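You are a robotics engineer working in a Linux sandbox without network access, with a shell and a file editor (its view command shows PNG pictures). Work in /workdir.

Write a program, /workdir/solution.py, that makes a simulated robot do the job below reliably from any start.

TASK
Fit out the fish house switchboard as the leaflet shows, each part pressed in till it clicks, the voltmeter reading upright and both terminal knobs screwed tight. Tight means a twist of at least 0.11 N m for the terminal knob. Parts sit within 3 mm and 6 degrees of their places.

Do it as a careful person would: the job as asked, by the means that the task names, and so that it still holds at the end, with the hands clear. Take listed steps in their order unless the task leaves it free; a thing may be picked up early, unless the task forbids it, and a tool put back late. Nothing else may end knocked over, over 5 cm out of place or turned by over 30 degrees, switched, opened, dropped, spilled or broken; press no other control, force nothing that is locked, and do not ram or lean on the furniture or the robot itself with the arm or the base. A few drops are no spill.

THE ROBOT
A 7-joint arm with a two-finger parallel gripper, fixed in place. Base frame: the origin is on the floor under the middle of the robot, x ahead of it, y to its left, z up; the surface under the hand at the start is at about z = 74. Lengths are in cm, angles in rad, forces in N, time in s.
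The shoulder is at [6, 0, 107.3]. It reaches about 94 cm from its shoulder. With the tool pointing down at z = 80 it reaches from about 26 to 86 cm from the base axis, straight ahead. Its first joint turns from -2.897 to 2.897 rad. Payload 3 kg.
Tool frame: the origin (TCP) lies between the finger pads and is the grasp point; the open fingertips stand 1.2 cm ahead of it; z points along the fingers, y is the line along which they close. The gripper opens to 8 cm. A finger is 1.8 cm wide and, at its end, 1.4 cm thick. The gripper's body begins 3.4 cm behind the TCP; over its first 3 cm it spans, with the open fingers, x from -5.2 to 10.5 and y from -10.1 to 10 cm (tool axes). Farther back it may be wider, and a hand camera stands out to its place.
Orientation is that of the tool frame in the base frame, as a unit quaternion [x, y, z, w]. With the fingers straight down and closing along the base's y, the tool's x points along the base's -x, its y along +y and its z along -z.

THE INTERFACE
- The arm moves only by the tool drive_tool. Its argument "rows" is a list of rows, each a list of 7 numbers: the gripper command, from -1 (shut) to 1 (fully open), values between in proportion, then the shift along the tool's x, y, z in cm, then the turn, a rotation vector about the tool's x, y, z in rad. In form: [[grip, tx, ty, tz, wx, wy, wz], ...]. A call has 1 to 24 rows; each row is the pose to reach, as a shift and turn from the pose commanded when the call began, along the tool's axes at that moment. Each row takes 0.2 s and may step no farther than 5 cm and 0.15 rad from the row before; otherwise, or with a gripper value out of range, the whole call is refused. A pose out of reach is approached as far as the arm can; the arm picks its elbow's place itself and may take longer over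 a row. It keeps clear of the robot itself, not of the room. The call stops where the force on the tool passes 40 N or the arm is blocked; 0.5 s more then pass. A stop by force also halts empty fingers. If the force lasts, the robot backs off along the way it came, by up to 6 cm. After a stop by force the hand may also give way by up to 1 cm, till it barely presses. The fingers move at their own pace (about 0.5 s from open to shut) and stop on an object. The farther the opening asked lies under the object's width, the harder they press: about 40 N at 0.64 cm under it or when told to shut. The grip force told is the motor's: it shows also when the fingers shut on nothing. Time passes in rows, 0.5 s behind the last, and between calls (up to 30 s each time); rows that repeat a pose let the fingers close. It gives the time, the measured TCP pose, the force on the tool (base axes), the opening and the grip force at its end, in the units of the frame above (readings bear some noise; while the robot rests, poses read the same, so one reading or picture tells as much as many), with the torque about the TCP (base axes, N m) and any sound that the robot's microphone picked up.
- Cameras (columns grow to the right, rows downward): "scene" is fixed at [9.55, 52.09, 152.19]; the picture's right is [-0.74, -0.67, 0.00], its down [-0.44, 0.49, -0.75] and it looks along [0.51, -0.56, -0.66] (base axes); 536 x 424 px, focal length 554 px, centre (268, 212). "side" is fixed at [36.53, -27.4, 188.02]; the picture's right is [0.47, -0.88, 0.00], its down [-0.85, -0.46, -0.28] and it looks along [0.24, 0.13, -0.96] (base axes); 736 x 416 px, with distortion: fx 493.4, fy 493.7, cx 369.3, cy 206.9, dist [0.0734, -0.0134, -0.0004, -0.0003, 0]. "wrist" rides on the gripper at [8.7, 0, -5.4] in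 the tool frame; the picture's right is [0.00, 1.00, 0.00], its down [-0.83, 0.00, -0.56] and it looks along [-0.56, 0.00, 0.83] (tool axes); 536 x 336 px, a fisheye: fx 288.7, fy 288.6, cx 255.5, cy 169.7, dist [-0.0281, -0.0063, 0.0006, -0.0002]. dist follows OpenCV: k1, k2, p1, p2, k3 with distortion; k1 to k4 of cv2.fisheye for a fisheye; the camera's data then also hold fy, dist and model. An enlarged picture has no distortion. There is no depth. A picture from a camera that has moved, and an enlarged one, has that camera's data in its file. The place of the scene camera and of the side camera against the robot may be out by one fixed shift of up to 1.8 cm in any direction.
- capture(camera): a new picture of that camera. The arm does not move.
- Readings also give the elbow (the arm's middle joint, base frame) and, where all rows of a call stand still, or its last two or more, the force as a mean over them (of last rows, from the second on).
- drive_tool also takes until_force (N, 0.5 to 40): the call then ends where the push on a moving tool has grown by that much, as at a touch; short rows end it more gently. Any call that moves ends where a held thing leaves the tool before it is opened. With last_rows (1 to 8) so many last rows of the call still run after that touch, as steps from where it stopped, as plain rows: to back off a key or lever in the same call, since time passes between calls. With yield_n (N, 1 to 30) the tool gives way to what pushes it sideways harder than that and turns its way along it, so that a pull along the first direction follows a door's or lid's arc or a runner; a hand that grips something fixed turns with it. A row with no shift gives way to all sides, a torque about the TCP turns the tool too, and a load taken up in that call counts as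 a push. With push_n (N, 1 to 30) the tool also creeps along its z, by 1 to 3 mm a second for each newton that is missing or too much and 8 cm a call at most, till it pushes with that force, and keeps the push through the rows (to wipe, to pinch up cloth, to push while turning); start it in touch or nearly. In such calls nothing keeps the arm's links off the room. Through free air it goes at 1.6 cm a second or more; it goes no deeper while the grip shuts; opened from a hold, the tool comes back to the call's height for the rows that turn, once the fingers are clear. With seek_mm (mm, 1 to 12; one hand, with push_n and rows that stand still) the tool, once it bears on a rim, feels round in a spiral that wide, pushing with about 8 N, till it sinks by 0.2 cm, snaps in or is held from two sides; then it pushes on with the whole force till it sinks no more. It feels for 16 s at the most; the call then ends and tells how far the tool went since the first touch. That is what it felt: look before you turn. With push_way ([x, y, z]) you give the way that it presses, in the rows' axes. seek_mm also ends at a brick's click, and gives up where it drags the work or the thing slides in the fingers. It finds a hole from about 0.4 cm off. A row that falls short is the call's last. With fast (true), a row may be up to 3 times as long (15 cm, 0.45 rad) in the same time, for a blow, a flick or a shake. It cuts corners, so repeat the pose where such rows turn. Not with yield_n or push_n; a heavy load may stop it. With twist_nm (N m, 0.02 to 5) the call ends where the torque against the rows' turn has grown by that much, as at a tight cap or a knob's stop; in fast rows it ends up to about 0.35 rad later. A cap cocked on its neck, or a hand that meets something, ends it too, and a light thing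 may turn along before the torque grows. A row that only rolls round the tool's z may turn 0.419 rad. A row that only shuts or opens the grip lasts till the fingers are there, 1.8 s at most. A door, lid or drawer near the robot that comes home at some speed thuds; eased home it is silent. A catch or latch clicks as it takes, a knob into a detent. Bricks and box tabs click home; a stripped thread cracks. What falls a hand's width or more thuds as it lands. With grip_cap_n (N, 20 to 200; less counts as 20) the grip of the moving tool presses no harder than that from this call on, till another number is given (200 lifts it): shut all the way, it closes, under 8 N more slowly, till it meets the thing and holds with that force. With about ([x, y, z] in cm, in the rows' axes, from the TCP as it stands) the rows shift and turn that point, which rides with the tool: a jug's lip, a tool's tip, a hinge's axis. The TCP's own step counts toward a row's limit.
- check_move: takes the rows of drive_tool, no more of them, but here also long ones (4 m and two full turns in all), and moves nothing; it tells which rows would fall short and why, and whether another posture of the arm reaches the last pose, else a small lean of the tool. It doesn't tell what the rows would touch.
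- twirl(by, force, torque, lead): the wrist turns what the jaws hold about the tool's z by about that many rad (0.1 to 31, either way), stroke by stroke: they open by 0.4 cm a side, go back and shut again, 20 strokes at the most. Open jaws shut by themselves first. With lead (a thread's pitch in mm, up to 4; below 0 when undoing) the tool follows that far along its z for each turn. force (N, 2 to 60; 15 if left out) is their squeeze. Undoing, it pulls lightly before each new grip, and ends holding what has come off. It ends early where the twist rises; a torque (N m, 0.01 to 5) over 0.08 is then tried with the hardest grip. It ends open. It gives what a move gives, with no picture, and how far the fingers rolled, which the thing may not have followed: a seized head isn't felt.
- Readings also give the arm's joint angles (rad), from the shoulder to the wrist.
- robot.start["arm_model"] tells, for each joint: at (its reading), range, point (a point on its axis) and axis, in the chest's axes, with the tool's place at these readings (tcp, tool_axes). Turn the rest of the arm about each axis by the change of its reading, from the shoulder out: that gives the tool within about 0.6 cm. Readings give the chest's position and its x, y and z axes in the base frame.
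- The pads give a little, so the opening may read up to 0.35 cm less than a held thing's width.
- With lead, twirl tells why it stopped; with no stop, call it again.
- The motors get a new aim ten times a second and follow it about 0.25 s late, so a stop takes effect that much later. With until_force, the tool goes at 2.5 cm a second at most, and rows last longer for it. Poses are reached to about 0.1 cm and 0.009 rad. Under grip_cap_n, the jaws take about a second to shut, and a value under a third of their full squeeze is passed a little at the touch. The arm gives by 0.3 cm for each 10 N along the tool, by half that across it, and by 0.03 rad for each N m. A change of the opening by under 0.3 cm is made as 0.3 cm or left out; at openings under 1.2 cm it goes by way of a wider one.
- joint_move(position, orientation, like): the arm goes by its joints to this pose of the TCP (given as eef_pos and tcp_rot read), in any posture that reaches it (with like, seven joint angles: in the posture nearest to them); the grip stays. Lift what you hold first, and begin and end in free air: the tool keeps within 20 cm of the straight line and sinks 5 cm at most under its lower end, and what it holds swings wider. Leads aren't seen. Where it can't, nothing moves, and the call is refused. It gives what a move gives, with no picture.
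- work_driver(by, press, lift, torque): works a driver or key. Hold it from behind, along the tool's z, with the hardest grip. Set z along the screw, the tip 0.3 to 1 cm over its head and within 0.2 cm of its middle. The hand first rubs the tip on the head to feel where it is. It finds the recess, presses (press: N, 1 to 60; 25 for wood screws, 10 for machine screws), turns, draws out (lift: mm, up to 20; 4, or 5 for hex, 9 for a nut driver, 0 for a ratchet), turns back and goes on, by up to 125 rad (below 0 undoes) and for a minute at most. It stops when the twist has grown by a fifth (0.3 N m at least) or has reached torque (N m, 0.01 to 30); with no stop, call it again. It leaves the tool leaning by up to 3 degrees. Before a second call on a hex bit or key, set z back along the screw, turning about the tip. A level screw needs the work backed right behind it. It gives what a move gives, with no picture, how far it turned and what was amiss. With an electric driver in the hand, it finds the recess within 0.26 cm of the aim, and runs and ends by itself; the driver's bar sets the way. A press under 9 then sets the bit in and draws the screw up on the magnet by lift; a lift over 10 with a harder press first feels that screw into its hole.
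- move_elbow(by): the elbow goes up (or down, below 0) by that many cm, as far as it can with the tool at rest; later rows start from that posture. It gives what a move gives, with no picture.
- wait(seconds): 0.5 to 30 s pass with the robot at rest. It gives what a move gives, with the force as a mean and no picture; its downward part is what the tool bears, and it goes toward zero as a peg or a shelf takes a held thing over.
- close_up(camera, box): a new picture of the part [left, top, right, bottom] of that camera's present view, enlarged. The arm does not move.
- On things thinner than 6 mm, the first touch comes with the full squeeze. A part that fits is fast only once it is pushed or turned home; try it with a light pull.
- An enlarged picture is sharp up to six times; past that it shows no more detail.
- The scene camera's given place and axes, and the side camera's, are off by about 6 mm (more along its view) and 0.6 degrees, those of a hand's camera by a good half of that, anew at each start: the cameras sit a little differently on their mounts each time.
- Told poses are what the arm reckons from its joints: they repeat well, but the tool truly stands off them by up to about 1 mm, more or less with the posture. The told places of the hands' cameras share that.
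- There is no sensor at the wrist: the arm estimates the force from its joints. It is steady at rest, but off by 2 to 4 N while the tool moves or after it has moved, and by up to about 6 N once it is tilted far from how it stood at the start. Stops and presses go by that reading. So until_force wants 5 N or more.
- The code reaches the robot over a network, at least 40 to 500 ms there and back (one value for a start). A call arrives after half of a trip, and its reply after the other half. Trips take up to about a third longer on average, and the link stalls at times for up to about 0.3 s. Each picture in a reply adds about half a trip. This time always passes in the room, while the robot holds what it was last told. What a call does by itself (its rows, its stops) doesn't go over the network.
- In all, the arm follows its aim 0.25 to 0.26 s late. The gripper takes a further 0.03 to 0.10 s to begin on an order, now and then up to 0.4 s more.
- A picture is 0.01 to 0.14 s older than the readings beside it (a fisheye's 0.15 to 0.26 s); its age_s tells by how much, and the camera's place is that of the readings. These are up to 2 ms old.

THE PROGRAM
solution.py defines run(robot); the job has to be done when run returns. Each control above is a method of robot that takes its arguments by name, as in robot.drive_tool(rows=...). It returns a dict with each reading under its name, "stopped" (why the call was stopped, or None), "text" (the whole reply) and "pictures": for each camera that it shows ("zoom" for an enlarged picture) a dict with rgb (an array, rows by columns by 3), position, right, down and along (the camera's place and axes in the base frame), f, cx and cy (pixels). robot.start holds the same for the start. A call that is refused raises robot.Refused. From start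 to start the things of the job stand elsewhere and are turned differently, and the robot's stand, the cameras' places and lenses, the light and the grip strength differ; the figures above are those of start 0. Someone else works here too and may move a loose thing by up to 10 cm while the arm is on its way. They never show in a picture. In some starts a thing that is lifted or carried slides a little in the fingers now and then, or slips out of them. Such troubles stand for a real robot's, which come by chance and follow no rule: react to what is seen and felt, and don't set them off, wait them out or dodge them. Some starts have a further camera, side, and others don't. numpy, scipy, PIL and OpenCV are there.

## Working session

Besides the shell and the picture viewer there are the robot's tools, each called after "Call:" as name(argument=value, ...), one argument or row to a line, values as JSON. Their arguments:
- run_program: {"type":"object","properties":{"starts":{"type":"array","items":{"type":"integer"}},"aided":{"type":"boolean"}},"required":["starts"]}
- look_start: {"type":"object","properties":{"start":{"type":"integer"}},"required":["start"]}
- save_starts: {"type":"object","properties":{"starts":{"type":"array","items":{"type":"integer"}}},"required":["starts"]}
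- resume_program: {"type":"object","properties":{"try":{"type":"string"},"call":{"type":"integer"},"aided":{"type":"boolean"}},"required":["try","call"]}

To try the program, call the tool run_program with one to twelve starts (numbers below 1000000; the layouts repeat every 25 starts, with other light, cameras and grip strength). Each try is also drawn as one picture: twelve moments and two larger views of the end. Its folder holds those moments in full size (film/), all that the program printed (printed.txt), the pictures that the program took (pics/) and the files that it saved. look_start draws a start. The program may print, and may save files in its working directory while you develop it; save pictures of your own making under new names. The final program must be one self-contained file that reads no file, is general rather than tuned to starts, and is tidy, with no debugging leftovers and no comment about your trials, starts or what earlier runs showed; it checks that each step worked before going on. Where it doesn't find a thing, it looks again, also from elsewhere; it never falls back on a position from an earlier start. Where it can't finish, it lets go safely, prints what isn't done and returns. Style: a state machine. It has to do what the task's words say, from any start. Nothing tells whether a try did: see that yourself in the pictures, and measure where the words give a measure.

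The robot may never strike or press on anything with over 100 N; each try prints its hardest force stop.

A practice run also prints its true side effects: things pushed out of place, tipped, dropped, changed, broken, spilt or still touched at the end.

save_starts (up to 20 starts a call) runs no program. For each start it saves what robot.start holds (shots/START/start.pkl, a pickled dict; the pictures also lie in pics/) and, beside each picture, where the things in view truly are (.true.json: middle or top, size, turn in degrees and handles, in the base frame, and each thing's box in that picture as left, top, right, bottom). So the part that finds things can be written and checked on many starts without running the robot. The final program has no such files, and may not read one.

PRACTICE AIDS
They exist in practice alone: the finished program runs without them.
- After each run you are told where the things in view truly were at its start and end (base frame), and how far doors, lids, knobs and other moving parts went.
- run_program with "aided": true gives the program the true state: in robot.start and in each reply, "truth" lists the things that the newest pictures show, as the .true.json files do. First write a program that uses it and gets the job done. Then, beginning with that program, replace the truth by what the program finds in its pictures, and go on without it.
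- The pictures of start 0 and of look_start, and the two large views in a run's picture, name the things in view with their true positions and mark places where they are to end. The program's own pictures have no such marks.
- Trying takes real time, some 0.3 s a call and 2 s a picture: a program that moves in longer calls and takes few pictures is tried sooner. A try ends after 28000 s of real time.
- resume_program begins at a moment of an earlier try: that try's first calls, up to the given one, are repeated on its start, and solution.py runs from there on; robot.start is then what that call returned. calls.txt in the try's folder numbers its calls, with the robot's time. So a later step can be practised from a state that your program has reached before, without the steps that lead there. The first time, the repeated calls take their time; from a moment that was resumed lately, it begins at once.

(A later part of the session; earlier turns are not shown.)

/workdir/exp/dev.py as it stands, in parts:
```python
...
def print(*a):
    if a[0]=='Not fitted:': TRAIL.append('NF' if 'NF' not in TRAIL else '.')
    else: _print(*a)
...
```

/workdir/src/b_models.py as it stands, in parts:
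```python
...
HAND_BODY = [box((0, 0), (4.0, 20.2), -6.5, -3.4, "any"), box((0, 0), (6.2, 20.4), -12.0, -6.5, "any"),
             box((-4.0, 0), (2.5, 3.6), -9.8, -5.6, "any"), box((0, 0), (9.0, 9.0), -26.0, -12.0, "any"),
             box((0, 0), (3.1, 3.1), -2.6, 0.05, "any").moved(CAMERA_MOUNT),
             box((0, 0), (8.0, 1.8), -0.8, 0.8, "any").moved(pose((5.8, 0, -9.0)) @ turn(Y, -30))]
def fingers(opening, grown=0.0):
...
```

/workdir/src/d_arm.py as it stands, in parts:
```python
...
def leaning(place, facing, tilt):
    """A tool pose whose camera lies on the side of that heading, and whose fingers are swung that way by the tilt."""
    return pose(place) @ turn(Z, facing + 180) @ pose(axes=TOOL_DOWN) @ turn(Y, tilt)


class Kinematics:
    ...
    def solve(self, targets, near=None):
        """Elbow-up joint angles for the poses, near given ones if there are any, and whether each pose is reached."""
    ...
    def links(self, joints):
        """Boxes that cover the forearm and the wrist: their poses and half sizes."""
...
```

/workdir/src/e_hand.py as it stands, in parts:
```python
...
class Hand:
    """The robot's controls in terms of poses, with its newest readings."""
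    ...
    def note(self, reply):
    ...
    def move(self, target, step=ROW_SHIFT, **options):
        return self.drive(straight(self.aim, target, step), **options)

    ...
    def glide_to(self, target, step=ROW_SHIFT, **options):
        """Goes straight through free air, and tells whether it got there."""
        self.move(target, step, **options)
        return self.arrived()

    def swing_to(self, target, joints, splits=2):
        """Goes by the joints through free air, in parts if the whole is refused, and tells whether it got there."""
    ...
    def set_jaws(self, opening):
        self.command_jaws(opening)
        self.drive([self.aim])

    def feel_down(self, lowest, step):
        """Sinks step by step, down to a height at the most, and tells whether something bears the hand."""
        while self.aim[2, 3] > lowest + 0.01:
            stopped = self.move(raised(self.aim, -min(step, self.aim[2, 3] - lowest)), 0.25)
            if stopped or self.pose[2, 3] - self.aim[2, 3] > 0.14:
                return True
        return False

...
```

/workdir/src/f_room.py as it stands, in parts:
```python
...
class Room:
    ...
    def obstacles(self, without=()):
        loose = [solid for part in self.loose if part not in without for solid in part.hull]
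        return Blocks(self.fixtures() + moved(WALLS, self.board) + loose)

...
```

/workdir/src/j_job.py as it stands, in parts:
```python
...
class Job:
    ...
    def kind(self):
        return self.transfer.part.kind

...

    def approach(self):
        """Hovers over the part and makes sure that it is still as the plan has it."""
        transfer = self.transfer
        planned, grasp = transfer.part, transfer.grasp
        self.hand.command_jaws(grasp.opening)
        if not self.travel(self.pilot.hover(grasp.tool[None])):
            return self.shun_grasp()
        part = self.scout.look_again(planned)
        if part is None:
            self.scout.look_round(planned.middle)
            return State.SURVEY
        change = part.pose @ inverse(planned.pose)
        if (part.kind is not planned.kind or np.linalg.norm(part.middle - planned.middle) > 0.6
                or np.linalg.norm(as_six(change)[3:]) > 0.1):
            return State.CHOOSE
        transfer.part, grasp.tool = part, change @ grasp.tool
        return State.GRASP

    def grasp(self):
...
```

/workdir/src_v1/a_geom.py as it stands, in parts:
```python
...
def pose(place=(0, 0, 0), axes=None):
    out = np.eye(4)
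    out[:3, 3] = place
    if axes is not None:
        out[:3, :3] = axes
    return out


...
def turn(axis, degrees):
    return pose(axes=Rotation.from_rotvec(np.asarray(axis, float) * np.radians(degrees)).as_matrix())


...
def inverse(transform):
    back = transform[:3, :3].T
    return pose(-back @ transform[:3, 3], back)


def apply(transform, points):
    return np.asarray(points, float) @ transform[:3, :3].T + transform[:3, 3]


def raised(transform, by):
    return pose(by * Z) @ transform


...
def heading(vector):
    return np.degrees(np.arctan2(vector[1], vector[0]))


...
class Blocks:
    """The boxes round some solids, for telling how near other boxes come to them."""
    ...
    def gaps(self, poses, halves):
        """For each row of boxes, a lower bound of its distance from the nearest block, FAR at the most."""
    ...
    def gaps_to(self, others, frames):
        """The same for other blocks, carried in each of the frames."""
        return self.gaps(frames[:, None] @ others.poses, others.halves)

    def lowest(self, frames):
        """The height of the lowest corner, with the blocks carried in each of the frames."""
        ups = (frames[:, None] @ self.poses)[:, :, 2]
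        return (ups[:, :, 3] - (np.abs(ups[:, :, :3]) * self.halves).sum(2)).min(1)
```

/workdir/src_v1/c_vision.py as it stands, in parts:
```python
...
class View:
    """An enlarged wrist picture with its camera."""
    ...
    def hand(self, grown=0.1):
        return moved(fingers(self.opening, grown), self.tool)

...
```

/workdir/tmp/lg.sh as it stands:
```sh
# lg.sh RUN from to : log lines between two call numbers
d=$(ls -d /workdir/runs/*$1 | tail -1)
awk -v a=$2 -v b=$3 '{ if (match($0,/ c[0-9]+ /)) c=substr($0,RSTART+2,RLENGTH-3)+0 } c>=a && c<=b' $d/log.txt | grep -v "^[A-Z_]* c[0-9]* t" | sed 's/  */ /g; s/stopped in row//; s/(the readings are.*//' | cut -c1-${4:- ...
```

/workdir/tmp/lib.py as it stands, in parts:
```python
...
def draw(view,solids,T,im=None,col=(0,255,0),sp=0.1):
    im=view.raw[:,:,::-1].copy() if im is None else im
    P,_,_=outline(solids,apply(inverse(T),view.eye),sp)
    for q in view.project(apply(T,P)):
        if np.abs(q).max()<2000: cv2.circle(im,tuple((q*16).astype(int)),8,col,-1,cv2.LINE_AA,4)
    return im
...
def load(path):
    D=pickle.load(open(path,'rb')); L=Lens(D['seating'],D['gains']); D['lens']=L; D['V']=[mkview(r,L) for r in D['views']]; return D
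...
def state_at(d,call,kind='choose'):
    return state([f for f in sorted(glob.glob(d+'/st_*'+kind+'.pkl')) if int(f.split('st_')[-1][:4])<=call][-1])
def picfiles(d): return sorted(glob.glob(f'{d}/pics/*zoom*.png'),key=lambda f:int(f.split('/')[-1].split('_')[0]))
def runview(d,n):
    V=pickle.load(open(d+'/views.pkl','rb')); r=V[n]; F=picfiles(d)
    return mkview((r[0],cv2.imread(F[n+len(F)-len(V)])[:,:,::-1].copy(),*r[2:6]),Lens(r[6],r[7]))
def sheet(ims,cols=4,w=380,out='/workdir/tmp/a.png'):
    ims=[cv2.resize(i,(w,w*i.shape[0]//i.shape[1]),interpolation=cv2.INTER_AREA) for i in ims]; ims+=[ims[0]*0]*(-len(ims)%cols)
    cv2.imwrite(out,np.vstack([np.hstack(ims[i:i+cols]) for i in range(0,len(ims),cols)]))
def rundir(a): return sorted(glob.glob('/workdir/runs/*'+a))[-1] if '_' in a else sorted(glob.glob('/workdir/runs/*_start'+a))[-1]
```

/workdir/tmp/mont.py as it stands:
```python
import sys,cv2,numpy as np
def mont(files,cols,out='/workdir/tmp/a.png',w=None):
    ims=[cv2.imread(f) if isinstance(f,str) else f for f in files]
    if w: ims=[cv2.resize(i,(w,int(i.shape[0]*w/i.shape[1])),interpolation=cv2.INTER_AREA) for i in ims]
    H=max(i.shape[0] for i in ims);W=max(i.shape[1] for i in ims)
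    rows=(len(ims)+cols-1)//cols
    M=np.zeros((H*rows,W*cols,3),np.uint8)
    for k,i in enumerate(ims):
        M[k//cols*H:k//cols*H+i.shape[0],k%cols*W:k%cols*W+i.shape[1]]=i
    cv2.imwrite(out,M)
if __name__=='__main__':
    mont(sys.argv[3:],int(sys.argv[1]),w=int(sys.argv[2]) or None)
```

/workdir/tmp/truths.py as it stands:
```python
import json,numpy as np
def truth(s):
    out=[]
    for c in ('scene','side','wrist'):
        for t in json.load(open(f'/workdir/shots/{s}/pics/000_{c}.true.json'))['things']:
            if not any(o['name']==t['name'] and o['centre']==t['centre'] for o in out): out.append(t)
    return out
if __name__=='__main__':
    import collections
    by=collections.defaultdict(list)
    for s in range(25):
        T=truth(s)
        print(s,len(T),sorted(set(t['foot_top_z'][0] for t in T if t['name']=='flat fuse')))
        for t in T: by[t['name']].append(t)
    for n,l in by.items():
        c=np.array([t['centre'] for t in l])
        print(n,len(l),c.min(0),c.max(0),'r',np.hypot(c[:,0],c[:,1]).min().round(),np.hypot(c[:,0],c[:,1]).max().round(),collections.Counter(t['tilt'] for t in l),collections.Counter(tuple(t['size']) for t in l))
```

```bash
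cd /workdir/tmp && cat > t1.py <<'E'
from lib import *
d=rundir('029_start12'); j=state_at(d,344,'approach')
f=picfiles(d)[-1]; c=json.load(open(f.replace('.png','.json')))
c['rgb']=cv2.imread(f)[:,:,::-1].copy()
v=View(c,j.hand.lens,3.3); p=j.transfer.part
ims=[draw(v,p.kind.solids,p.pose)]
v2=runview(d,68); ims.append(v2.raw[:,:,::-1].copy())
sheet(ims,2,500)
print(j.room.board[:3,3], j.room.rack[:3,3], p.middle, v.eye, v.opening)
for q in j.room.loose: print(q.kind.name,q.middle)
E
OMP_NUM_THREADS=1 timeout 200 python t1.py; sed -n '/CHOOSE c327/,$p' ../runs/029_start12/log.txt | head -3
```

```text
[64.   -2.07 78.2 ] [ 55.   -29.13  75.77] [71.01 25.92 74.21] [80.89 30.56 82.43] 3.3
USB charger [62.48 18.64 75.8 ]
fuse cover [ 71.7  -28.47  75.18]
power outlet [78.18 -3.31 75.79]
red knob [ 78.24 -16.29  74.89]
black knob [ 66.13 -36.96  74.89]
green rocker [37.43 22.69 75.19]
relay [42.98  7.42 75.4 ]
red rocker [44.87 -0.03 75.19]
relay [51.93  8.21 75.4 ]
lamp [68.3  41.28 75.74]
blue rocker [63.48 29.3  75.2 ]
voltmeter [90.12 27.41 75.81]
blue fuse [71.01 25.92 74.21]
CHOOSE c327 t459 cpu57
  >> 5 blue fuse [79.47 -9.52 74.23] sl89 y24 -> bench [70.74 25.8  74.21] tilt 8 width None
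APPROACH c327 t459 cpu58
```

View /workdir/tmp/a.png

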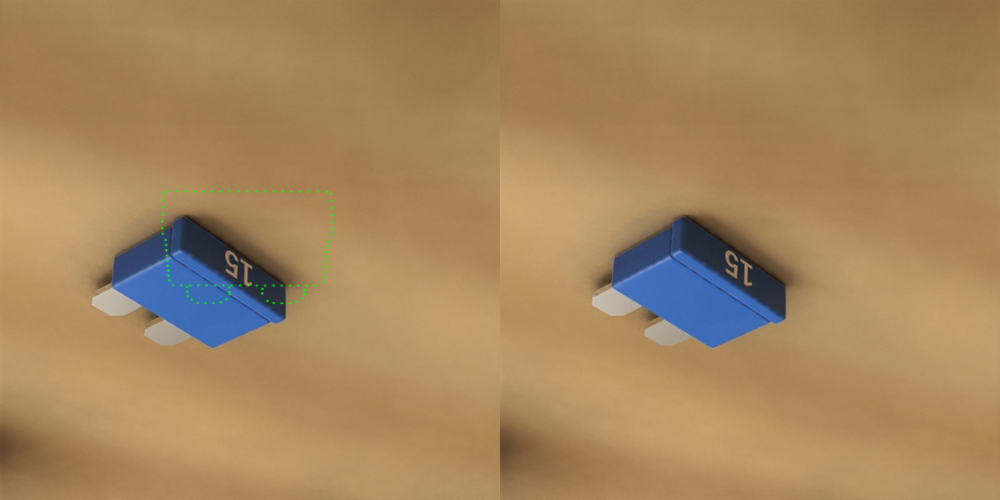

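```bash
cd /workdir && sh tmp/lg.sh 029_start20 325 382 200
```

```text
 c325 t448 rows 1 at [63.37 14.95 81.28] err [0. 0.05 0.6 ] 0.1 F [-4.3 -0.1 13.1] w 0.41 M [-0.32 0.16 0.19] 
 probe -> True [-0.06 -0.04 0.46]
 c326 t449 rows 1 at [63.37 14.95 81.28] err [0. 0. 0.6] 0.3 F [-4.4 -0.2 13.2] w 0.41 M [-0.31 0.15 0.19] 
 c327 t450 rows 2 at [63.37 14.94 81.25] err [ 0.12 -0. 0.97] 0.5 F [-3.7 -0.1 19.1] w 0.41 M [-0.28 0.08 0.13] 
 c328 t452 rows 2 at [63.36 14.92 81.23] err [ 0.23 -0.02 1.33] 0.6 F [-4.9 -1.9 26.6] w 0.41 M [-0.27 0.11 0.14] 
 c329 t453 rows 2 at [63.37 14.88 80.79] err [ 0.4 -0.02 1.26] 0.7 F [0.3 0.4 1.3] w 0.41 snap STOP  2: the force on the tool passed its limit at 40 N 
 c330 t454 rows 1 at [63.36 14.88 80.79] err [-0.01 0. 0. ] 0.0 F [-1.2 1.7 -0.1] w 1.29 
 c331 t455 rows 1 at [63.36 14.91 83.48] err [-0.01 0.03 -0.04] 0.0 F [ 0.2 0.8 -0.2] w 1.29 
 press -> CHECK
 >> 5 blue fuse [83.81 23.85 74.13] sl89 y-86 -> bench [ 64.21 -16.89 74.11] tilt 22 width None
 c332 t456 rows 1 at [63.37 14.91 84.47] err [ 0. 0.03 -0.07] 0.0 F [-1. 0.3 -1.4] w 2.7 
 c333 t459 swing at [83.84 23.82 84.5 ] err [-0.02 -0.03 -0.04] q [ 0.3 1. 0. 1.3 -0.2 0.5 -2.7] dq 0.03 w 2.7 
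 c334 t460 rows 1 at [83.88 23.86 80.6 ] err [0.02 0.01 0.06] 0.2 F [-0.8 0.8 1.7] w 2.7 
 c336 look v59 [83.81 23.85 74.13] 2.8596323032349593
 look_again blue fuse [83.81 23.85 74.13] sl89 y-86 -> blue fuse [83.87 23.91 74.13] sl89 y-86 1.00
 c337 t462 rows 1 at [83.88 23.86 80.6 ] err [-0.03 -0.05 0.06] 0.2 F [-0.6 0.6 2.4] w 2.7 
 c338 t465 rows 5u at [83.91 23.93 75.88] err [-0. 0.02 0.29] 0.4 F [-1.2 -0.2 6.5] w 2.7 
 c339 t466 rows 2 at [83.9 23.93 75.83] err [-0.01 0.02 0.69] 0.7 F [-6.7 -1.6 13.9] w 2.7 M [-0.53 1.04 0.07] 
 c340 t467 rows 2 at [83.89 23.86 80.47] err [-0.02 -0.05 -0.07] 0.2 F [-0.7 1.1 0.8] w 2.7 
 c341 t469 rows 1 at [83.94 23.93 80.54] err [0.03 0.02 0. ] 0.2 F [-0.6 0.2 -0.1] w 7.99 
 c342 t470 swing at [78.29 25.18 95.52] err [-0.06 0.01 0.01] q [ 0.4 0.6 -0. 1.6 -0.4 0.6 -2.3] dq 0.03 w 7.99 
 c344 look v60
 c345 look v61 [83.84 23.64 74.89] 3
 recognise at [83.84 23.64 74.89] -> blue fuse [83.86 23.83 74.13] sl89 y-86
 >> 5 blue fuse [83.86 23.83 74.13] sl89 y-86 -> bench [ 64.21 -16.89 74.11] tilt 22 width None
 c346 t475 rows 1 at [78.36 25.2 95.51] err [0.01 0.03 0. ] 0.4 F [0. 0.7 1.1] w 2.7 
 c347 t476 swing at [83.88 23.85 80.56] err [-0.02 0.02 0.02] q [ 0.3 1.1 -0. 1.2 -0.2 0.5 -2.7] dq 0.01 w 2.7 
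 c349 look v62 [83.86 23.83 74.13] 2.8596323032349593
 look_again blue fuse [83.86 23.83 74.13] sl89 y-86 -> blue fuse [83.83 23.89 74.13] sl89 y-86 0.99
 c350 t479 rows 1 at [83.84 23.89 80.56] err [-0.03 -0. 0.02] 0.3 F [0.1 0.1 0.7] w 2.7 
 c351 t482 rows 5u at [83.91 23.9 75.89] err [0.04 0.01 0.3 ] 0.2 F [-0.4 -0.4 6. ] w 2.7 
 c352 t483 rows 2 at [83.89 23.94 75.84] err [0.02 0.05 0.7 ] 0.6 F [-3.6 -1. 12.1] w 2.7 M [-0.42 0.97 0.1 ] 
 c353 t484 rows 2 at [83.83 23.9 80.52] err [-0.04 0.01 -0.02] 0.2 F [-1.6 0.7 0.5] w 2.7 
 c354 t485 rows 1 at [83.85 23.93 80.57] err [-0.02 0.04 0.03] 0.3 F [-1.1 1.4 0.3] w 7.99 
 c355 t487 swing at [78.3 25.15 95.52] err [-0.01 -0.01 0.01] q [ 0.4 0.6 -0. 1.6 -0.4 0.6 -2.3] dq 0.03 w 7.99 
 c357 look v63
 c358 look v64 [83.84 23.64 74.89] 3
 recognise at [83.84 23.64 74.89] -> blue fuse [83.86 23.84 74.13] sl89 y-86
 >> 5 blue fuse [83.86 23.84 74.13] sl89 y-86 -> bench [ 64.21 -16.89 74.11] tilt 22 width None
 c359 t491 rows 1 at [78.31 25.15 95.54] err [ 0. -0.01 0.03] 0.3 F [-0.8 2.2 0.9] w 2.7 
 c360 t493 swing at [83.95 23.84 80.55] err [0.04 0. 0.01] q [ 0.3 1.1 -0. 1.2 -0.2 0.5 -2.7] dq 0.01 w 2.7 
 c362 look v65 [83.86 23.84 74.13] 2.8596323032349593
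 look_again blue fuse [83.86 23.84 74.13] sl89 y-86 -> blue fuse [83.86 23.88 74.13] sl89 y-86 1.00
 c363 t495 rows 1 at [83.93 23.84 80.54] err [ 0.03 -0.04 0. ] 0.2 F [-1.1 1. 3. ] w 2.7 
 c364 t498 rows 5u at [83.9 23.89 75.88] err [-0. 0.01 0.29] 0.2 F [-1.8 1.3 7. ] w 2.7 
 c365 t499 rows 2 at [83.88 23.91 75.81] err [-0.02 0.03 0.67] 0.7 F [-3.5 0.2 12.7] w 2.7 M [-0.42 0.75 0.09] 
 c366 t500 rows 2 at [83.9 23.91 80.48] err [-0. 0.03 -0.06] 0.1 F [0.4 2.2 0.1] w 2.7 
 c367 t502 rows 1 at [83.92 23.91 80.6 ] err [0.02 0.03 0.06] 0.2 F [0.5 1.3 0. ] w 7.96 
 c368 t503 swing at [78.35 25.13 95.56] err [ 0.01 -0.02 0.05] q [ 0.4 0.6 -0. 1.6 -0.4 0.6 -2.3] dq 0.02 w 7.96 
 c370 look v66
 c371 look v67 [83.82 23.63 74.89] 3
 recognise at [83.82 23.63 74.89] -> blue fuse [83.84 23.83 74.13] sl89 y-86
 >> 5 blue fuse [83.84 23.83 74.13] sl89 y-86 -> bench [ 64.21 -16.89 74.11] tilt 22 width None
 c372 t508 rows 1 at [78.39 25.14 95.54] err [ 0.05 -0.01 0.03] 0.2 F [-1.8 0.5 1.4] w 2.66 
 c373 t510 swing at [83.92 23.83 80.59] err [0.03 0. 0.05] q [ 0.3 1.1 -0. 1.2 -0.2 0.5 -2.7] dq 0.02 w 2.66 
 c375 look v68 [83.84 23.83 74.13] 2.8596323032349593
 look_again blue fuse [83.84 23.83 74.13] sl89 y-86 -> blue fuse [83.87 23.89 74.13] sl89 y-86 0.99
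 c376 t512 rows 1 at [83.91 23.83 80.58] err [-0. -0.06 0.04] 0.3 F [-1.5 1. 3.6] w 2.66 
 c377 t514 rows 5u at [83.9 23.97 75.89] err [-0.01 0.08 0.3 ] 0.3 F [1.2 2.1 5.4] w 2.66 
 c378 t516 rows 2 at [83.92 23.95 75.81] err [0.01 0.06 0.67] 0.7 F [-4.1 -1. 12.8] w 2.66 M [-0.3 0.86 0.21] 
 c379 t517 rows 2 at [83.87 23.88 80.58] err [-0.04 -0.01 0.04] 0.2 F [-0.4 0.5 0.6] w 2.66 
 c380 t518 rows 1 at [83.89 23.89 80.6 ] err [-0.02 0. 0.06] 0.2 F [-0.5 0.6 1.7] w 7.96 
 c381 t520 swing at [78.33 25.16 95.55] err [-0.02 0. 0.04] q [ 0.4 0.6 -0. 1.6 -0.4 0.6 -2.3] dq 0.03 w 7.96 
```

```bash
cd /workdir && cat src/b_models.py | sed -n 1,205p
```

```text
# ---------------------------------------------------------------- the things

# The board's frame lies in the middle of its top, x to the right and y up as its print reads.
BOARD_SIZE, BOARD_HEIGHT = (30.0, 19.0), 4.2
COLUMNS, ROUND_ROW, RELAY_ROW, ROCKER_ROW = (-11.5, -5.8, -0.1), 5.8, 0.0, -6.0
FUSE_BLOCK = (9.3, -3.0)
FUSE_SLOTS = [(FUSE_BLOCK[0] + dx, FUSE_BLOCK[1] + dy) for dy in (2.6, 0, -2.6) for dx in (-1.25, 1.25)]
FUSE_COLOURS = ("red", "yellow", "blue", "red", "yellow", "blue")
STUDS = {"red": (6.8, 6.2), "dark": (11.8, 6.2)}
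RIM_HEIGHT, SOCKET_HEIGHT, STUD_FOOT, STUD_TOP = 0.2, 1.4, 0.8, 1.7
FOUR = [(a, b) for a in (-1, 1) for b in (-1, 1)]


def board_solids():
    solids = [box((0, 0), BOARD_SIZE, -BOARD_HEIGHT, 0, "grey")]
    solids += [box((side * 16.1, 0), (2.2, 3.0), -BOARD_HEIGHT, 0.7 - BOARD_HEIGHT, "any") for side in (-1, 1)]
    for at in [(x, ROUND_ROW) for x in COLUMNS] + [(COLUMNS[2], RELAY_ROW)]:
        solids.append(lathe(at, [(2.0, 0), (2.0, RIM_HEIGHT)], "dark"))
    solids += [box((x, ROCKER_ROW), (2.9, 3.9), 0, RIM_HEIGHT, "dark") for x in COLUMNS]
    for x in COLUMNS[:2]:
        solids.append(box((x, RELAY_ROW), (3.4, 3.4), 0, SOCKET_HEIGHT, "slate"))
        solids += [patch((x + 0.8 * a, RELAY_ROW + 0.8 * b), (0.97, 0.38), SOCKET_HEIGHT, "recess") for a, b in FOUR]
    solids += [box(FUSE_BLOCK, (5.0, 7.8), 0, 0.38, "dark"), box(FUSE_BLOCK, (5.0, 7.8), 0.38, SOCKET_HEIGHT, "white")]
    for (x, y), colour in zip(FUSE_SLOTS, FUSE_COLOURS):
        solids.append(patch((x, y), (1.7, 0.33), SOCKET_HEIGHT, "recess"))
        solids.append(patch((x + np.sign(x - FUSE_BLOCK[0]) * 2.75, y), (1.6, 1.2), 0, colour + " print"))
    for colour, at in STUDS.items():
        solids.append(lathe(at, [(1.09, 0), (1.09, STUD_FOOT - 0.1), (0.99, STUD_FOOT)], colour))
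        solids.append(patch(at, 1.2, STUD_FOOT, "brass"))
        solids.append(lathe(at, [(0.3, STUD_FOOT), (0.3, STUD_TOP)], "any", 12))
    return solids


BOARD = board_solids()

# The rack's frame lies in the middle of its top.
RACK_SIZE, RACK_HEIGHT = (12.8, 7.2), 1.8
RACK_SLOTS = [(x, y) for y in (-1.8, 1.8) for x in (-4.2, 0, 4.2)]
RACK = ([box((0, 0), RACK_SIZE, -RACK_HEIGHT, 0, "timber")]
        + [patch(at, (1.64, 0.17), 0, "slit") for at in RACK_SLOTS])

# The leaflet's frame lies in the middle of its foot, on the bench, y pointing away from its reader.
LEAFLET_SIZE, LEAFLET_LEAN = (42.0, 30.0), 28.0
LEAFLET = [box((0, LEAFLET_SIZE[1] / 2), LEAFLET_SIZE, -0.3, 0, "paper").moved(turn(X, 90 - LEAFLET_LEAN))]
LEAFLET_FOOT = ([box((0, 6), (LEAFLET_SIZE[0], 12), -0.3, 0, "paper").moved(turn(X, 90 - LEAFLET_LEAN))]
                + [box((0, -1.5), (LEAFLET_SIZE[0] + 6, 3), -0.1, 0, "bench")]
                + [box((side * 22.5, 3), (3, 6), -0.1, 0, "bench") for side in (-1, 1)])
EASEL = [box((0, (y + 15) / 2), (LEAFLET_SIZE[0], 15 - y), 0, 1.88 * y, "any") for y in (3, 6, 9, 12)]

# The board is screwed to the middle of its bench. The walls and the shelf keep to these bounds round it.
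BENCH_HALF = (68.0, 40.0)
WALLS = [box((0, 60), (400, 40), -80, 100, "any"), box((88, 0), (40, 400), -80, 100, "any"),
         box((0, 51), (400, 40), 31, 100, "any")]


@dataclass(frozen=True, eq=False)
class Grip:
    """A way to hold a part: the line along which the jaws close, the spot, the width there, and if it bears a push."""
    axis: np.ndarray
    height: float
    width: float
    firm: bool = True


@dataclass(eq=False)
class Kind:
    """A sort of part. Its frame lies in the face that it is seated on, z pointing out of the board.

    It looks the same after a turn of `repeat` degrees. Over its seat, it begins to go in at the height
    `entry` and then sinks freely down to the height `catch`.
    """
    name: str
    family: str
    colour: str
    solids: list
    grips: list
    lying: list
    repeat: int
    entry: float
    catch: float
    points: np.ndarray = field(init=False)
    rests: list = field(init=False)

    def __post_init__(self):
        self.points = np.vstack([solid.points for solid in self.solids if not solid.is_print])
        self.middle = (self.points.min(0) + self.points.max(0)) / 2
        self.radius = np.linalg.norm(self.points - self.middle, axis=1).max()
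        self.depth = -self.points[:, 2].min()
        self.top = self.points[:, 2].max()
        self.hull = [box(self.middle[:2], np.ptp(self.points, axis=0)[:2], -self.depth, self.top, "any")]
        self.is_round = self.family in ("round", "knob")
        self.rests = [self.settled(attitude) for attitude in [np.eye(4)] + self.lying]

    def settled(self, attitude):
        """The pose in which the part, turned like that, rests on z = 0 with its middle over the origin."""
        shift = -apply(attitude, self.middle)
        shift[2] = -apply(attitude, self.points)[:, 2].min()
        return pose(shift) @ attitude


def blade(at, width, length, thickness):
    half, tip = width / 2, 0.12
    outline = [(-half, 0), (-half, tip - length), (tip - half, -length),
               (half - tip, -length), (half, tip - length), (half, 0)]
    return prism(outline, -thickness / 2, thickness / 2, "metal").moved(pose((*at, 0)) @ turn(X, 90))


def all_round(height, width):
    return [Grip(turn(Z, angle)[:3, 0], height, width) for angle in range(0, 180, 15)]


UPSIDE_DOWN = turn(X, 180)


def fuse(colour):
    solids = [box((0, 0), (1.85, 0.46), 0, 1.02, colour, 0.04), box((0, 0), (1.9, 0.5), 1.02, 1.23, colour, 0.04)]
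    solids += [blade((side * 0.465, 0), 0.52, 0.65, 0.065) for side in (-1, 1)]
    return Kind(colour + " fuse", "fuse", colour, solids, [Grip(X, 1.0, 1.88, False), Grip(Y, 0.55, 0.48)],
                [turn(X, 89), turn(Y, 90), UPSIDE_DOWN], 180, 0.65, 0.38)


def relay():
    solids = [box((0, 0), (2.8, 2.8), 0, 2.5, "ivory", 0.12)]
    solids += [blade((0.8 * a, 0.8 * b), 0.63, 1.1, 0.08) for a, b in FOUR]
    solids += [patch((0, side * 1.05), (2.5, 0.2), 2.5, "ink") for side in (-1, 1)]
    grips = [Grip(axis, height, 2.8, firm) for axis in (X, Y) for height, firm in ((1.3, True), (2.1, False))]
    return Kind("relay", "relay", "pale", solids, grips, [turn(Y, 90), turn(X, 90), UPSIDE_DOWN], 180, 1.1, 0.5)


def rocker(colour):
    solids = [box((0, 0), (2.0, 3.02), -1.98, 0, "dark", 0.17), box((0, 0), (2.44, 3.47), 0, 0.9, colour, 0.1)]
    for side in (-1, 1):
        wedge = [(0, 0.9), (side * 1.34, 0.9), (side * 1.34, 1.29), (0, 1.05)]
        solids.append(prism(wedge, -0.96, 0.96, colour).moved(turn(Z, 90) @ turn(X, 90)))
    return Kind(colour + " rocker", "rocker", colour, solids, [Grip(X, 0.5, 2.44), Grip(Y, 0.5, 3.47)],
                [turn(Y, 82.8), turn(X, 82.8), UPSIDE_DOWN], 180, 2.0, 0.7)


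def round_part(name, colour, head_paint, face, repeat):
    solids = [lathe((0, 0), [(1.23, -2.6), (1.41, -2.42), (1.41, 0)], "dark"),
              lathe((0, 0), [(1.8, 0), (1.8, 0.88), (1.68, 1.0)], head_paint)] + face
    lying = [turn(Y, 81.1)] + ([UPSIDE_DOWN] if name != "lamp" else [])
    return Kind(name, "round", colour, solids, all_round(0.5, 3.6), lying, repeat, 2.6, 0.15)


def dial():
    pivot = pose((0, -0.19, 0))
    marks = [patch((0, 0), 3.0, 1.0, "white"),
             prism([(-0.11, -1.18), (0.11, -1.18), (0.21, -0.37), (-0.21, -0.37)], 1.004, 1.008, "ink")]
    marks += [patch((0, 1.22), (0.08, 0.27), 1.004, "ink").moved(pivot @ turn(Z, a)) for a in (-61, -30, 0, 30, 61)]
    return marks + [patch((0, 0.58), (0.09, 1.16), 1.008, "red print").moved(pivot @ turn(Z, 69))]


def knob(colour):
    solids = [lathe((0, 0), [(1.0, 0), (1.0, 1.52), (0.81, 1.79)], colour), patch((0, 0), 1.0, -0.004, "brass")]
    solids[1] = solids[1].moved(pose((0, 0, -0.004)) @ UPSIDE_DOWN)
    name = "red knob" if colour == "red" else "black knob"
    return Kind(name, "knob", colour, solids, all_round(0.85, 2.0), [turn(Y, 90), UPSIDE_DOWN], 0, 0.9, 0.58)


FUSES = {colour: fuse(colour) for colour in ("red", "yellow", "blue")}
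ROCKERS = {colour: rocker(colour) for colour in ("green", "blue", "red")}
KNOBS = {colour: knob(colour) for colour in STUDS}
RELAY = relay()
COVER = Kind("fuse cover", "cover", "pale",
             [box((0, 0), (5.66, 8.45), 0, 2.4, "clear", 0.05), patch((0, 0), (2.8, 1.0), 2.4, "white")],
             [Grip(X, 1.35, 5.66)], [turn(Y, 90), turn(X, 90)], 180, 0.8, 0.15)
VOLTMETER = round_part("voltmeter", "pale", "chrome", dial(), 360)
CHARGER = round_part("USB charger", "blue", "blue",
                     [patch((0, side * 0.45), (1.27, 0.48), 1.0, "ink") for side in (-1, 1)], 180)
OUTLET = round_part("power outlet", "dark", "dark",
                    [patch((0, 0), 2.39, 1.0, "metal"), patch((0, 0), 2.08, 1.004, "dark"),
                     patch((0, 0), 0.5, 1.008, "brass")], 0)
LAMP = round_part("lamp", "orange", "orange",
                  [lathe((0, 0), [(1.5 * np.cos(a), 1.0 + 1.12 * np.sin(a)) for a in np.radians([0, 20, 40, 60, 78])],
                         "orange", 24)], 0)

# The leaflet's steps in their order: each part with its place on the board.
STEPS = ([(FUSES[colour], pose((*at, SOCKET_HEIGHT))) for at, colour in zip(FUSE_SLOTS, FUSE_COLOURS)]
         + [(COVER, pose((*FUSE_BLOCK, 0.6)))]
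         + [(KNOBS[colour], pose((*at, STUD_FOOT))) for colour, at in STUDS.items()]
         + [(kind, pose((x, ROUND_ROW, RIM_HEIGHT))) for kind, x in zip((VOLTMETER, CHARGER, OUTLET), COLUMNS)]
         + [(LAMP, pose((COLUMNS[2], RELAY_ROW, RIM_HEIGHT)))]
         + [(RELAY, pose((x, RELAY_ROW, SOCKET_HEIGHT))) for x in COLUMNS[:2]]
         + [(kind, pose((x, ROCKER_ROW, RIM_HEIGHT))) for kind, x in zip(ROCKERS.values(), COLUMNS)])
KINDS = list(dict.fromkeys(kind for kind, _ in STEPS))

# The hand, in the tool's frame.
FULL_OPENING, TIP, PAD_HALF, LONGEST_SLIDE = 8.0, 1.2, 0.9, 2.0
CAMERA_MOUNT = pose((8.66, 0, -5.32)) @ turn(Y, -34.16) @ turn(Z, 90)
HAND_BODY = [box((0, 0), (4.0, 20.2), -6.5, -3.4, "any"), box((0, 0), (6.2, 20.4), -12.0, -6.5, "any"),
             box((-4.0, 0), (2.5, 3.6), -9.8, -5.6, "any"), box((0, 0), (9.0, 9.0), -26.0, -12.0, "any"),
             box((0, 0), (3.1, 3.1), -2.6, 0.05, "any").moved(CAMERA_MOUNT),
             box((0, 0), (8.0, 1.8), -0.8, 0.8, "any").moved(pose((5.8, 0, -9.0)) @ turn(Y, -30))]


def fingers(opening, grown=0.0):
    solids = []
    for side in (-1, 1):
        for inner, outer, half, back, front in ((0, 1.45, PAD_HALF, -0.9, TIP), (0.7, 2.7, 1.05, -3.4, -0.9)):
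            solids.append(box((0, side * (opening + inner + outer) / 2), np.add((2 * half, outer - inner), 2 * grown),
                              back - grown, front + grown, "any"))
    return solids
```

```bash
cd /workdir/tmp && cat > t1.py <<'E'
from lib import *
d=rundir('029_start20'); j=state_at(d,335,'approach')
T=j.transfer.grasp.tool; print(T, j.room.board)
w=j.room.obstacles([j.transfer.part])
for dz in (0,0.5):
  TT=raised(T,dz)
  for s in HAND_BODY+fingers(2.7):
    b=Blocks([s]); print(dz,s.points.min(0),s.points.max(0),'gap %.2f'%w.gaps_to(b,TT[None])[0],'low %.2f'%b.lowest(TT[None])[0])
q,_=j.pilot.arm.solve(T[None]); L,h=j.pilot.arm.links(q); print(q,[w.gaps(L[:,i:i+1],h[i:i+1]) for i in range(L.shape[1])])
for c in [(75.3,20,78.2),(74,20,78.2)]: print(apply(inverse(raised(T,.5)),c))
E
OMP_NUM_THREADS=1 timeout 200 python t1.py; ls ../runs/029_start20/film; cat pl.py
```

```text
[[ 0.93 -0.    0.37 83.86]
 [-0.   -1.   -0.   23.85]
 [ 0.37  0.   -0.93 75.34]
 [ 0.    0.    0.    1.  ]] [[-0.    1.   -0.   69.  ]
 [-1.   -0.   -0.   22.95]
 [-0.    0.    1.   78.09]
 [ 0.    0.    0.    1.  ]]
0 [ -2.  -10.1  -6.5] [ 2.  10.1 -3.4] gap 1.10 low 77.74
0 [ -3.1 -10.2 -12. ] [ 3.1 10.2 -6.5] gap 2.11 low 80.20
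0 [-5.25 -1.8  -9.8 ] [-2.75  1.8  -5.6 ] gap 0.27 low 78.56
0 [ -4.5  -4.5 -26. ] [  4.5   4.5 -12. ] gap 3.00 low 84.78
0 [ 7.35 -1.55 -8.34] [11.4   1.55 -4.41] gap 1.01 low 83.14
0 [  1.94  -0.9  -11.69] [ 9.66  0.9  -6.31] gap 3.00 low 84.51
0 [-0.9 -2.8 -0.9] [ 0.9  -1.35  1.2 ] gap 2.44 low 73.89
0 [-1.05 -4.05 -3.4 ] [ 1.05 -2.05 -0.9 ] gap 3.00 low 75.78
0 [-0.9   1.35 -0.9 ] [0.9 2.8 1.2] gap 2.64 low 73.89
0 [-1.05  2.05 -3.4 ] [ 1.05  4.05 -0.9 ] gap 3.00 low 75.78
0.5 [ -2.  -10.1  -6.5] [ 2.  10.1 -3.4] gap 1.56 low 78.24
0.5 [ -3.1 -10.2 -12. ] [ 3.1 10.2 -6.5] gap 2.52 low 80.70
0.5 [-5.25 -1.8  -9.8 ] [-2.75  1.8  -5.6 ] gap 0.77 low 79.06
0.5 [ -4.5  -4.5 -26. ] [  4.5   4.5 -12. ] gap 3.00 low 85.28
0.5 [ 7.35 -1.55 -8.34] [11.4   1.55 -4.41] gap 1.24 low 83.64
0.5 [  1.94  -0.9  -11.69] [ 9.66  0.9  -6.31] gap 3.00 low 85.01
0.5 [-0.9 -2.8 -0.9] [ 0.9  -1.35  1.2 ] gap 2.67 low 74.39
0.5 [-1.05 -4.05 -3.4 ] [ 1.05 -2.05 -0.9 ] gap 3.00 low 76.28
0.5 [-0.9   1.35 -0.9 ] [0.9 2.8 1.2] gap 2.87 low 74.39
0.5 [-1.05  2.05 -3.4 ] [ 1.05  4.05 -0.9 ] gap 3.00 low 76.28
[[ 0.31  1.17 -0.01  1.15 -0.23  0.46 -2.64]] [array([3.]), array([3.])]
[-7.04  3.86 -5.39]
[-8.25  3.86 -5.88]
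00_0s.png
01_26s.png
02_67s.png
03_92s.png
04_123s.png
05_174s.png
06_220s.png
07_305s.png
08_380s.png
09_469s.png
10_643s.png
11_693s.png
from lib import *
def topview(j,out=None,extra=()):
    room=j.room; im=np.full((560,900,3),235,np.uint8); B=inverse(room.board)
    px=lambda P:(apply(B,P)[:,:2]*(7,-7)+(450,250))
    for s in room.fixtures():
        if not s.is_print: cv2.polylines(im,[cv2.convexHull(px(s.points).astype(np.int32))],1,(120,120,120))
    for p in room.loose:
        for s in p.solids:
            if not s.is_print: fill(im,px(s.points),PAL.get(s.paint,(170,170,170)))
    sh=px(j.hand.arm.shoulder[None])[0].astype(int)
    for r in (40,72,85): cv2.circle(im,tuple(sh),r*7,(200,150,150))
    for s in extra: cv2.polylines(im,[cv2.convexHull(px(s.points).astype(np.int32))],1,(0,120,0))
    return im
if __name__=='__main__':
    ims=[]
    for a in sys.argv[1:]:
        r,c=a.split('@'); j=state_at(rundir(r),int(c)); k,seat=STEPS[len(j.room.fitted)]
        print(a,k.name,[(apply(inverse(j.room.board),p.middle).round(1),round(p.slant),round(np.linalg.norm(p.middle[:2]-(6,0)))) for p in j.room.loose if p.kind is k],'missing',[x.name for x in j.scout.missing()])
        ims.append(topview(j))
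    sheet(ims,2,750)
```

```bash
cd /workdir && cat > solution.py <<'E'
import numpy as np
def run(robot):
    print(robot.start['eef_pos'],robot.start['ft_force'],robot.start['ft_torque'])
    p=np.array([78.,22.,80.])
    for cam in ('scene','side'):
        try: c=robot.capture(camera=cam)['pictures'][cam]
        except Exception as e: print(e); continue
        d=p-c['position']; u=c['cx']+c['f']*(d@c['right'])/(d@c['along']); v=c['cy']+c['f']*(d@c['down'])/(d@c['along'])
        h=c['f']*13/np.linalg.norm(d)
        robot.close_up(camera=cam,box=[int(u-h),int(v-h),int(u+h),int(v+h)])
    r=robot.drive_tool(rows=[[-0.3,0.37,0,-0.93,0,0,0]]*3); print(r['eef_pos'],r['ft_force'],r['ft_torque'])
E
```

```text
(no output)
```

Call:
resume_program(
  try="029_start20",
  call=339,
)

```text
start 20: the program ran to its end; ended at 468 s after 5 calls; force stops 1, the hardest at 40 N; side effects: none; picture: runs/030_start20/film.png
truly, at the start (base frame, cm): flat fuse middle [81.2, 10.0, 74.2], turned -8.0 degrees; flat fuse middle [78.7, 4.9, 74.2], turned 20.0 degrees; flat fuse middle [45.6, -1.3, 74.2], turned 10.0 degrees; flat fuse middle [47.2, 18.4, 74.2], turned 141.0 degrees; flat fuse middle [52.9, 10.6, 74.2], turned 95.0 degrees; flat fuse middle [83.8, 24.0, 74.2], turned 4.0 degrees; fuse cover middle [77.2, -21.5, 75.2], turned 34.0 degrees; cube relay middle [58.6, 60.5, 75.4], turned -81.0 degrees; cube relay middle [82.9, 33.2, 75.4], turned -3.0 degrees; rocker switch middle [51.9, 24.2, 75.2], turned -82.0 degrees; rocker switch middle [65.3, 56.8, 75.2], turned 24.0 degrees; rocker switch middle [59.0, 66.0, 75.2], turned -111.0 degrees; voltmeter middle [44.0, 29.6, 75.8], turned -25.0 degrees; usb charger middle [57.0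, 41.5, 75.8], turned -126.0 degrees; power outlet middle [57.1, 48.1, 75.8], turned -109.0 degrees; dome lamp middle [73.4, 45.5, 75.7], turned 154.0 degrees
truly, at the end (base frame, cm): flat fuse middle [66.0, 12.5, 79.9], turned 90.0 degrees; flat fuse middle [68.6, 12.5, 79.9], turned -90.0 degrees; flat fuse middle [66.0, 15.0, 79.9], turned -90.0 degrees; flat fuse middle [68.6, 15.0, 79.9], turned -90.0 degrees; flat fuse middle [63.4, 15.0, 79.9], turned -90.0 degrees; flat fuse middle [83.8, 24.0, 74.2], turned 4.0 degrees; fuse cover middle [77.2, -21.5, 75.2], turned 34.0 degrees; cube relay middle [58.6, 60.5, 75.4], turned -81.0 degrees; cube relay middle [82.9, 33.2, 75.4], turned -3.0 degrees; rocker switch middle [51.9, 24.2, 75.2], turned -82.0 degrees; rocker switch middle [65.3, 56.8, 75.2], turned 24.0 degrees; rocker switch middle [59.0, 66.0, 75.2], turned -111.0 degrees; voltmeter middle [44.0, 29.6, 75.8], turned -25.0 degrees; usb charger middle [57.0, 41.5, 75.8], turned -126.0 degrees; power outlet middle [57.1, 48.1, 75.8], turned -109.0 degrees; dome lamp middle [73.4, 45.5, 75.7], turned 154.0 degrees
[83.88, 23.92, 75.82] [-6.7, -1.6, 13.9] [-0.53, 1.04, 0.07]
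[83.94, 23.87, 76.1] [0.1, 1.2, 0.9] [-0.52, 0.26, 0.03]
```

```bash
cd /workdir/tmp && ls ../runs/030_start20/pics | tail; python mont.py 2 600 $(ls ../runs/030_start20/pics/*zoom.png | tail -2)
```

```text
382_scene.json
382_scene.png
383_zoom.json
383_zoom.png
384_side.json
384_side.png
385_zoom.json
385_zoom.png
```

View /workdir/tmp/a.png

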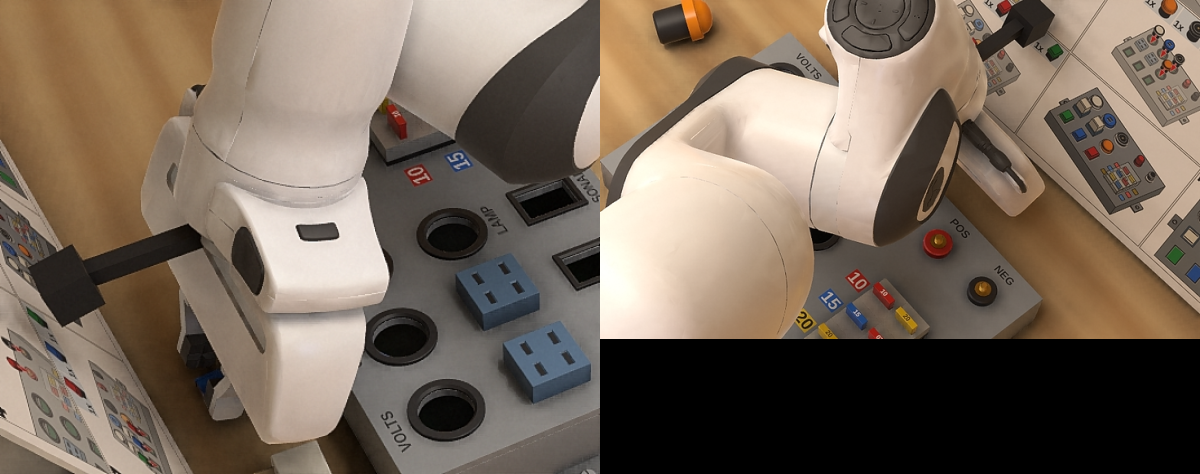

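```bash
cd /workdir && grep -n "def leaning" -A6 src/a_geom.py; cat > exp/e16.py <<'E'

np.set_printoptions(precision=2,suppress=True,linewidth=200)
def run(robot):
    h=Hand(robot); h.set_jaws(0)
    P=np.array([62.,52.,74.]); hd=heading(P-h.arm.shoulder)
    solids=HAND_BODY+fingers(0)
    def low(T): return np.array([apply(T,s.points)[:,2].min() for s in solids])
    T=leaning(P+25*Z,hd,30); h.swing_to(T,h.arm.solve(T)[0][0])
    for tilt,roll in [(30,0),(52,0),(58,0),(64,0),(70,0),(66,10),(66,-10),(66,18),(66,-18)]:
        T=leaning(P,hd,tilt); T=pose(P)@turn(turn(Z,hd)[:3,0],roll)@pose(-P)@T
        T=raised(T,74-low(T).min())
        if not h.glide_to(raised(T,4)): print('short',tilt,roll); continue
        h.move(raised(T,1.6)); h.robot.wait(seconds=.5); h.note(h.robot.wait(seconds=.5)); f0=h.force; m0=np.array(h.reply['ft_torque'])
        ok=h.feel_down(T[2,3]-1,0.3); h.move(raised(h.aim,-.3),.2); h.note(h.robot.wait(seconds=.5))
        print(tilt,roll,ok,'over model %.2f'%(h.pose[2,3]-T[2,3]),'lows',low(h.pose)-74,'F',h.force-f0,'M',np.array(h.reply['ft_torque'])-m0,'up in tool',h.pose[2,:3].round(3),'h %.2f'%(h.pose[2,3]-74))
        h.move(raised(T,4))
    for cam in ('scene',):
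        c=robot.capture(camera=cam)
E
cat src/*.py exp/e16.py > solution.py
```

```text
(no output)
```

Call:
run_program(
  starts=[0],
)

```text
start 0: the program ran to its end; ended at 42 s after 36 calls; force stops 0; side effects: none; picture: runs/031_start0/film.png
truly, at the start (base frame, cm): flat fuse middle [78.1, -4.2, 74.2], turned -166.0 degrees; flat fuse middle [48.3, -33.3, 74.2], turned 114.0 degrees; flat fuse middle [45.8, -25.9, 74.2], turned 135.0 degrees; flat fuse middle [60.9, -29.1, 74.2], turned -113.0 degrees; flat fuse middle [36.9, -34.1, 74.2], turned 130.0 degrees; flat fuse middle [43.3, -31.7, 74.2], turned 55.0 degrees; fuse cover middle [75.9, -32.7, 75.2], turned -67.0 degrees; cube relay middle [46.9, 8.7, 75.4], turned -149.0 degrees; cube relay middle [78.0, 18.3, 75.4], turned 0.0 degrees; rocker switch middle [46.2, -0.1, 75.2], turned -107.0 degrees; rocker switch middle [68.6, 14.0, 75.2], turned 137.0 degrees; rocker switch middle [51.8, -26.7, 75.2], turned 37.0 degrees; voltmeter middle [79.3, 3.4, 75.8], turned 41.0 degrees; usb charger middle [59.8, 25.5, 75.8], turned -153.0 degrees; power outlet middle [59.8, 5.4, 75.8], turned -8.0 degrees; dome lamp middle [87.9, 25.1, 75.7], turned -157.0 degrees
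truly, at the end (base frame, cm): flat fuse middle [78.1, -4.2, 74.2], turned -166.0 degrees; flat fuse middle [48.3, -33.3, 74.2], turned 114.0 degrees; flat fuse middle [45.8, -25.9, 74.2], turned 135.0 degrees; flat fuse middle [60.9, -29.1, 74.2], turned -113.0 degrees; flat fuse middle [36.9, -34.1, 74.2], turned 130.0 degrees; flat fuse middle [43.3, -31.7, 74.2], turned 55.0 degrees; fuse cover middle [75.9, -32.7, 75.2], turned -67.0 degrees; cube relay middle [46.9, 8.7, 75.4], turned -149.0 degrees; cube relay middle [78.0, 18.3, 75.4], turned 0.0 degrees; rocker switch middle [46.2, -0.1, 75.2], turned -107.0 degrees; rocker switch middle [68.6, 14.0, 75.2], turned 137.0 degrees; rocker switch middle [51.8, -26.7, 75.2], turned 37.0 degrees; voltmeter middle [79.3, 3.4, 75.8], turned 41.0 degrees; usb charger middle [59.8, 25.5, 75.8], turned -153.0 degrees; power outlet middle [59.8, 5.4, 75.8], turned -8.0 degrees; dome lamp middle [87.9, 25.1, 75.7], turned -157.0 degrees
30 0 True over model 0.03 lows [ 3.45  5.57  3.71  9.62 10.32 11.4   0.03  1.77  0.03  1.77] F [-3.3 -2.   9.3] M [-0.09  0.07  0.23] up in tool [ 0.5   0.   -0.86] h 1.52
52 0 True over model 0.02 lows [ 1.94  2.98  0.75  5.26 11.04  9.32  0.02  1.18  0.02  1.19] F [-0.9 -2.   8.7] M [0.17 0.15 0.07] up in tool [ 0.79  0.   -0.61] h 1.47
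short 58 0
short 64 0
short 70 0
short 66 10
short 66 -10
short 66 18
short 66 -18
```

```bash
cd /workdir && sed -i 's/P=np.array(\[62.,52.,74.\]); hd=heading(P-h.arm.shoulder)/P=np.array([42.,42.,74.]); hd=heading(P-h.arm.shoulder)-110/; s/\[(30,0),(52,0),/[(52,0),/' exp/e16.py && cat > tmp/t1.py <<'E'
from lib import *
j=state_at(rundir('029_start0'),100); arm=j.hand.arm
P=np.array([42.,42.,76.])
for side in (-150,-130,-110,-90,90,110,130,150,180):
  hd=heading(P-arm.shoulder)+side
  q,ok=arm.solve(np.array([leaning(P,hd,t) for t in (30,58,70)])); print(side,ok,q[2], [ (L[0,2,3]-np.abs(L[0,2,:3])@arm.links(q)[1][0]).round(1) for L in arm.links(q)[0]])
E
cd tmp; python t1.py; grep -n "leaning" -A5 ../src/d_arm.py | head -20
```

```text
-150 [ True  True  True] [ 1.02  1.37 -0.    0.79 -0.41  2.14 -0.36] [np.float64(91.1), np.float64(85.9), np.float64(81.8)]
-130 [ True  True  True] [ 1.1   1.16 -0.    1.21 -0.62  1.86 -0.45] [np.float64(89.9), np.float64(84.6), np.float64(80.7)]
-110 [ True  True  True] [ 1.15  1.   -0.    1.53 -0.85  1.61 -0.48] [np.float64(88.9), np.float64(83.9), np.float64(80.4)]
-90 [ True  True  True] [ 1.18  0.88 -0.    1.8  -1.13  1.39 -0.45] [np.float64(88.0), np.float64(83.8), np.float64(80.7)]
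90 [ True  True  True] [0.54 0.88 0.   1.8  1.13 1.39 0.45] [np.float64(88.0), np.float64(83.8), np.float64(80.7)]
110 [ True  True  True] [0.57 1.   0.   1.53 0.85 1.61 0.48] [np.float64(88.9), np.float64(83.9), np.float64(80.4)]
130 [ True  True  True] [0.62 1.16 0.   1.21 0.62 1.86 0.45] [np.float64(89.9), np.float64(84.6), np.float64(80.7)]
150 [ True  True  True] [0.7  1.37 0.   0.79 0.41 2.14 0.36] [np.float64(91.1), np.float64(85.9), np.float64(81.8)]
180 [ True  True False] [ 0.86  1.53  0.    0.5  -0.    2.35  0.  ] [np.float64(92.9), np.float64(89.0), np.float64(85.2)]
19:def leaning(place, facing, tilt):
20-    """A tool pose whose camera lies on the side of that heading, and whose fingers are swung that way by the tilt."""
21-    return pose(place) @ turn(Z, facing + 180) @ pose(axes=TOOL_DOWN) @ turn(Y, tilt)
22-
23-
24-class Kinematics:
```

```bash
cd /workdir && cat src/*.py exp/e16.py > solution.py
```

```text
(no output)
```

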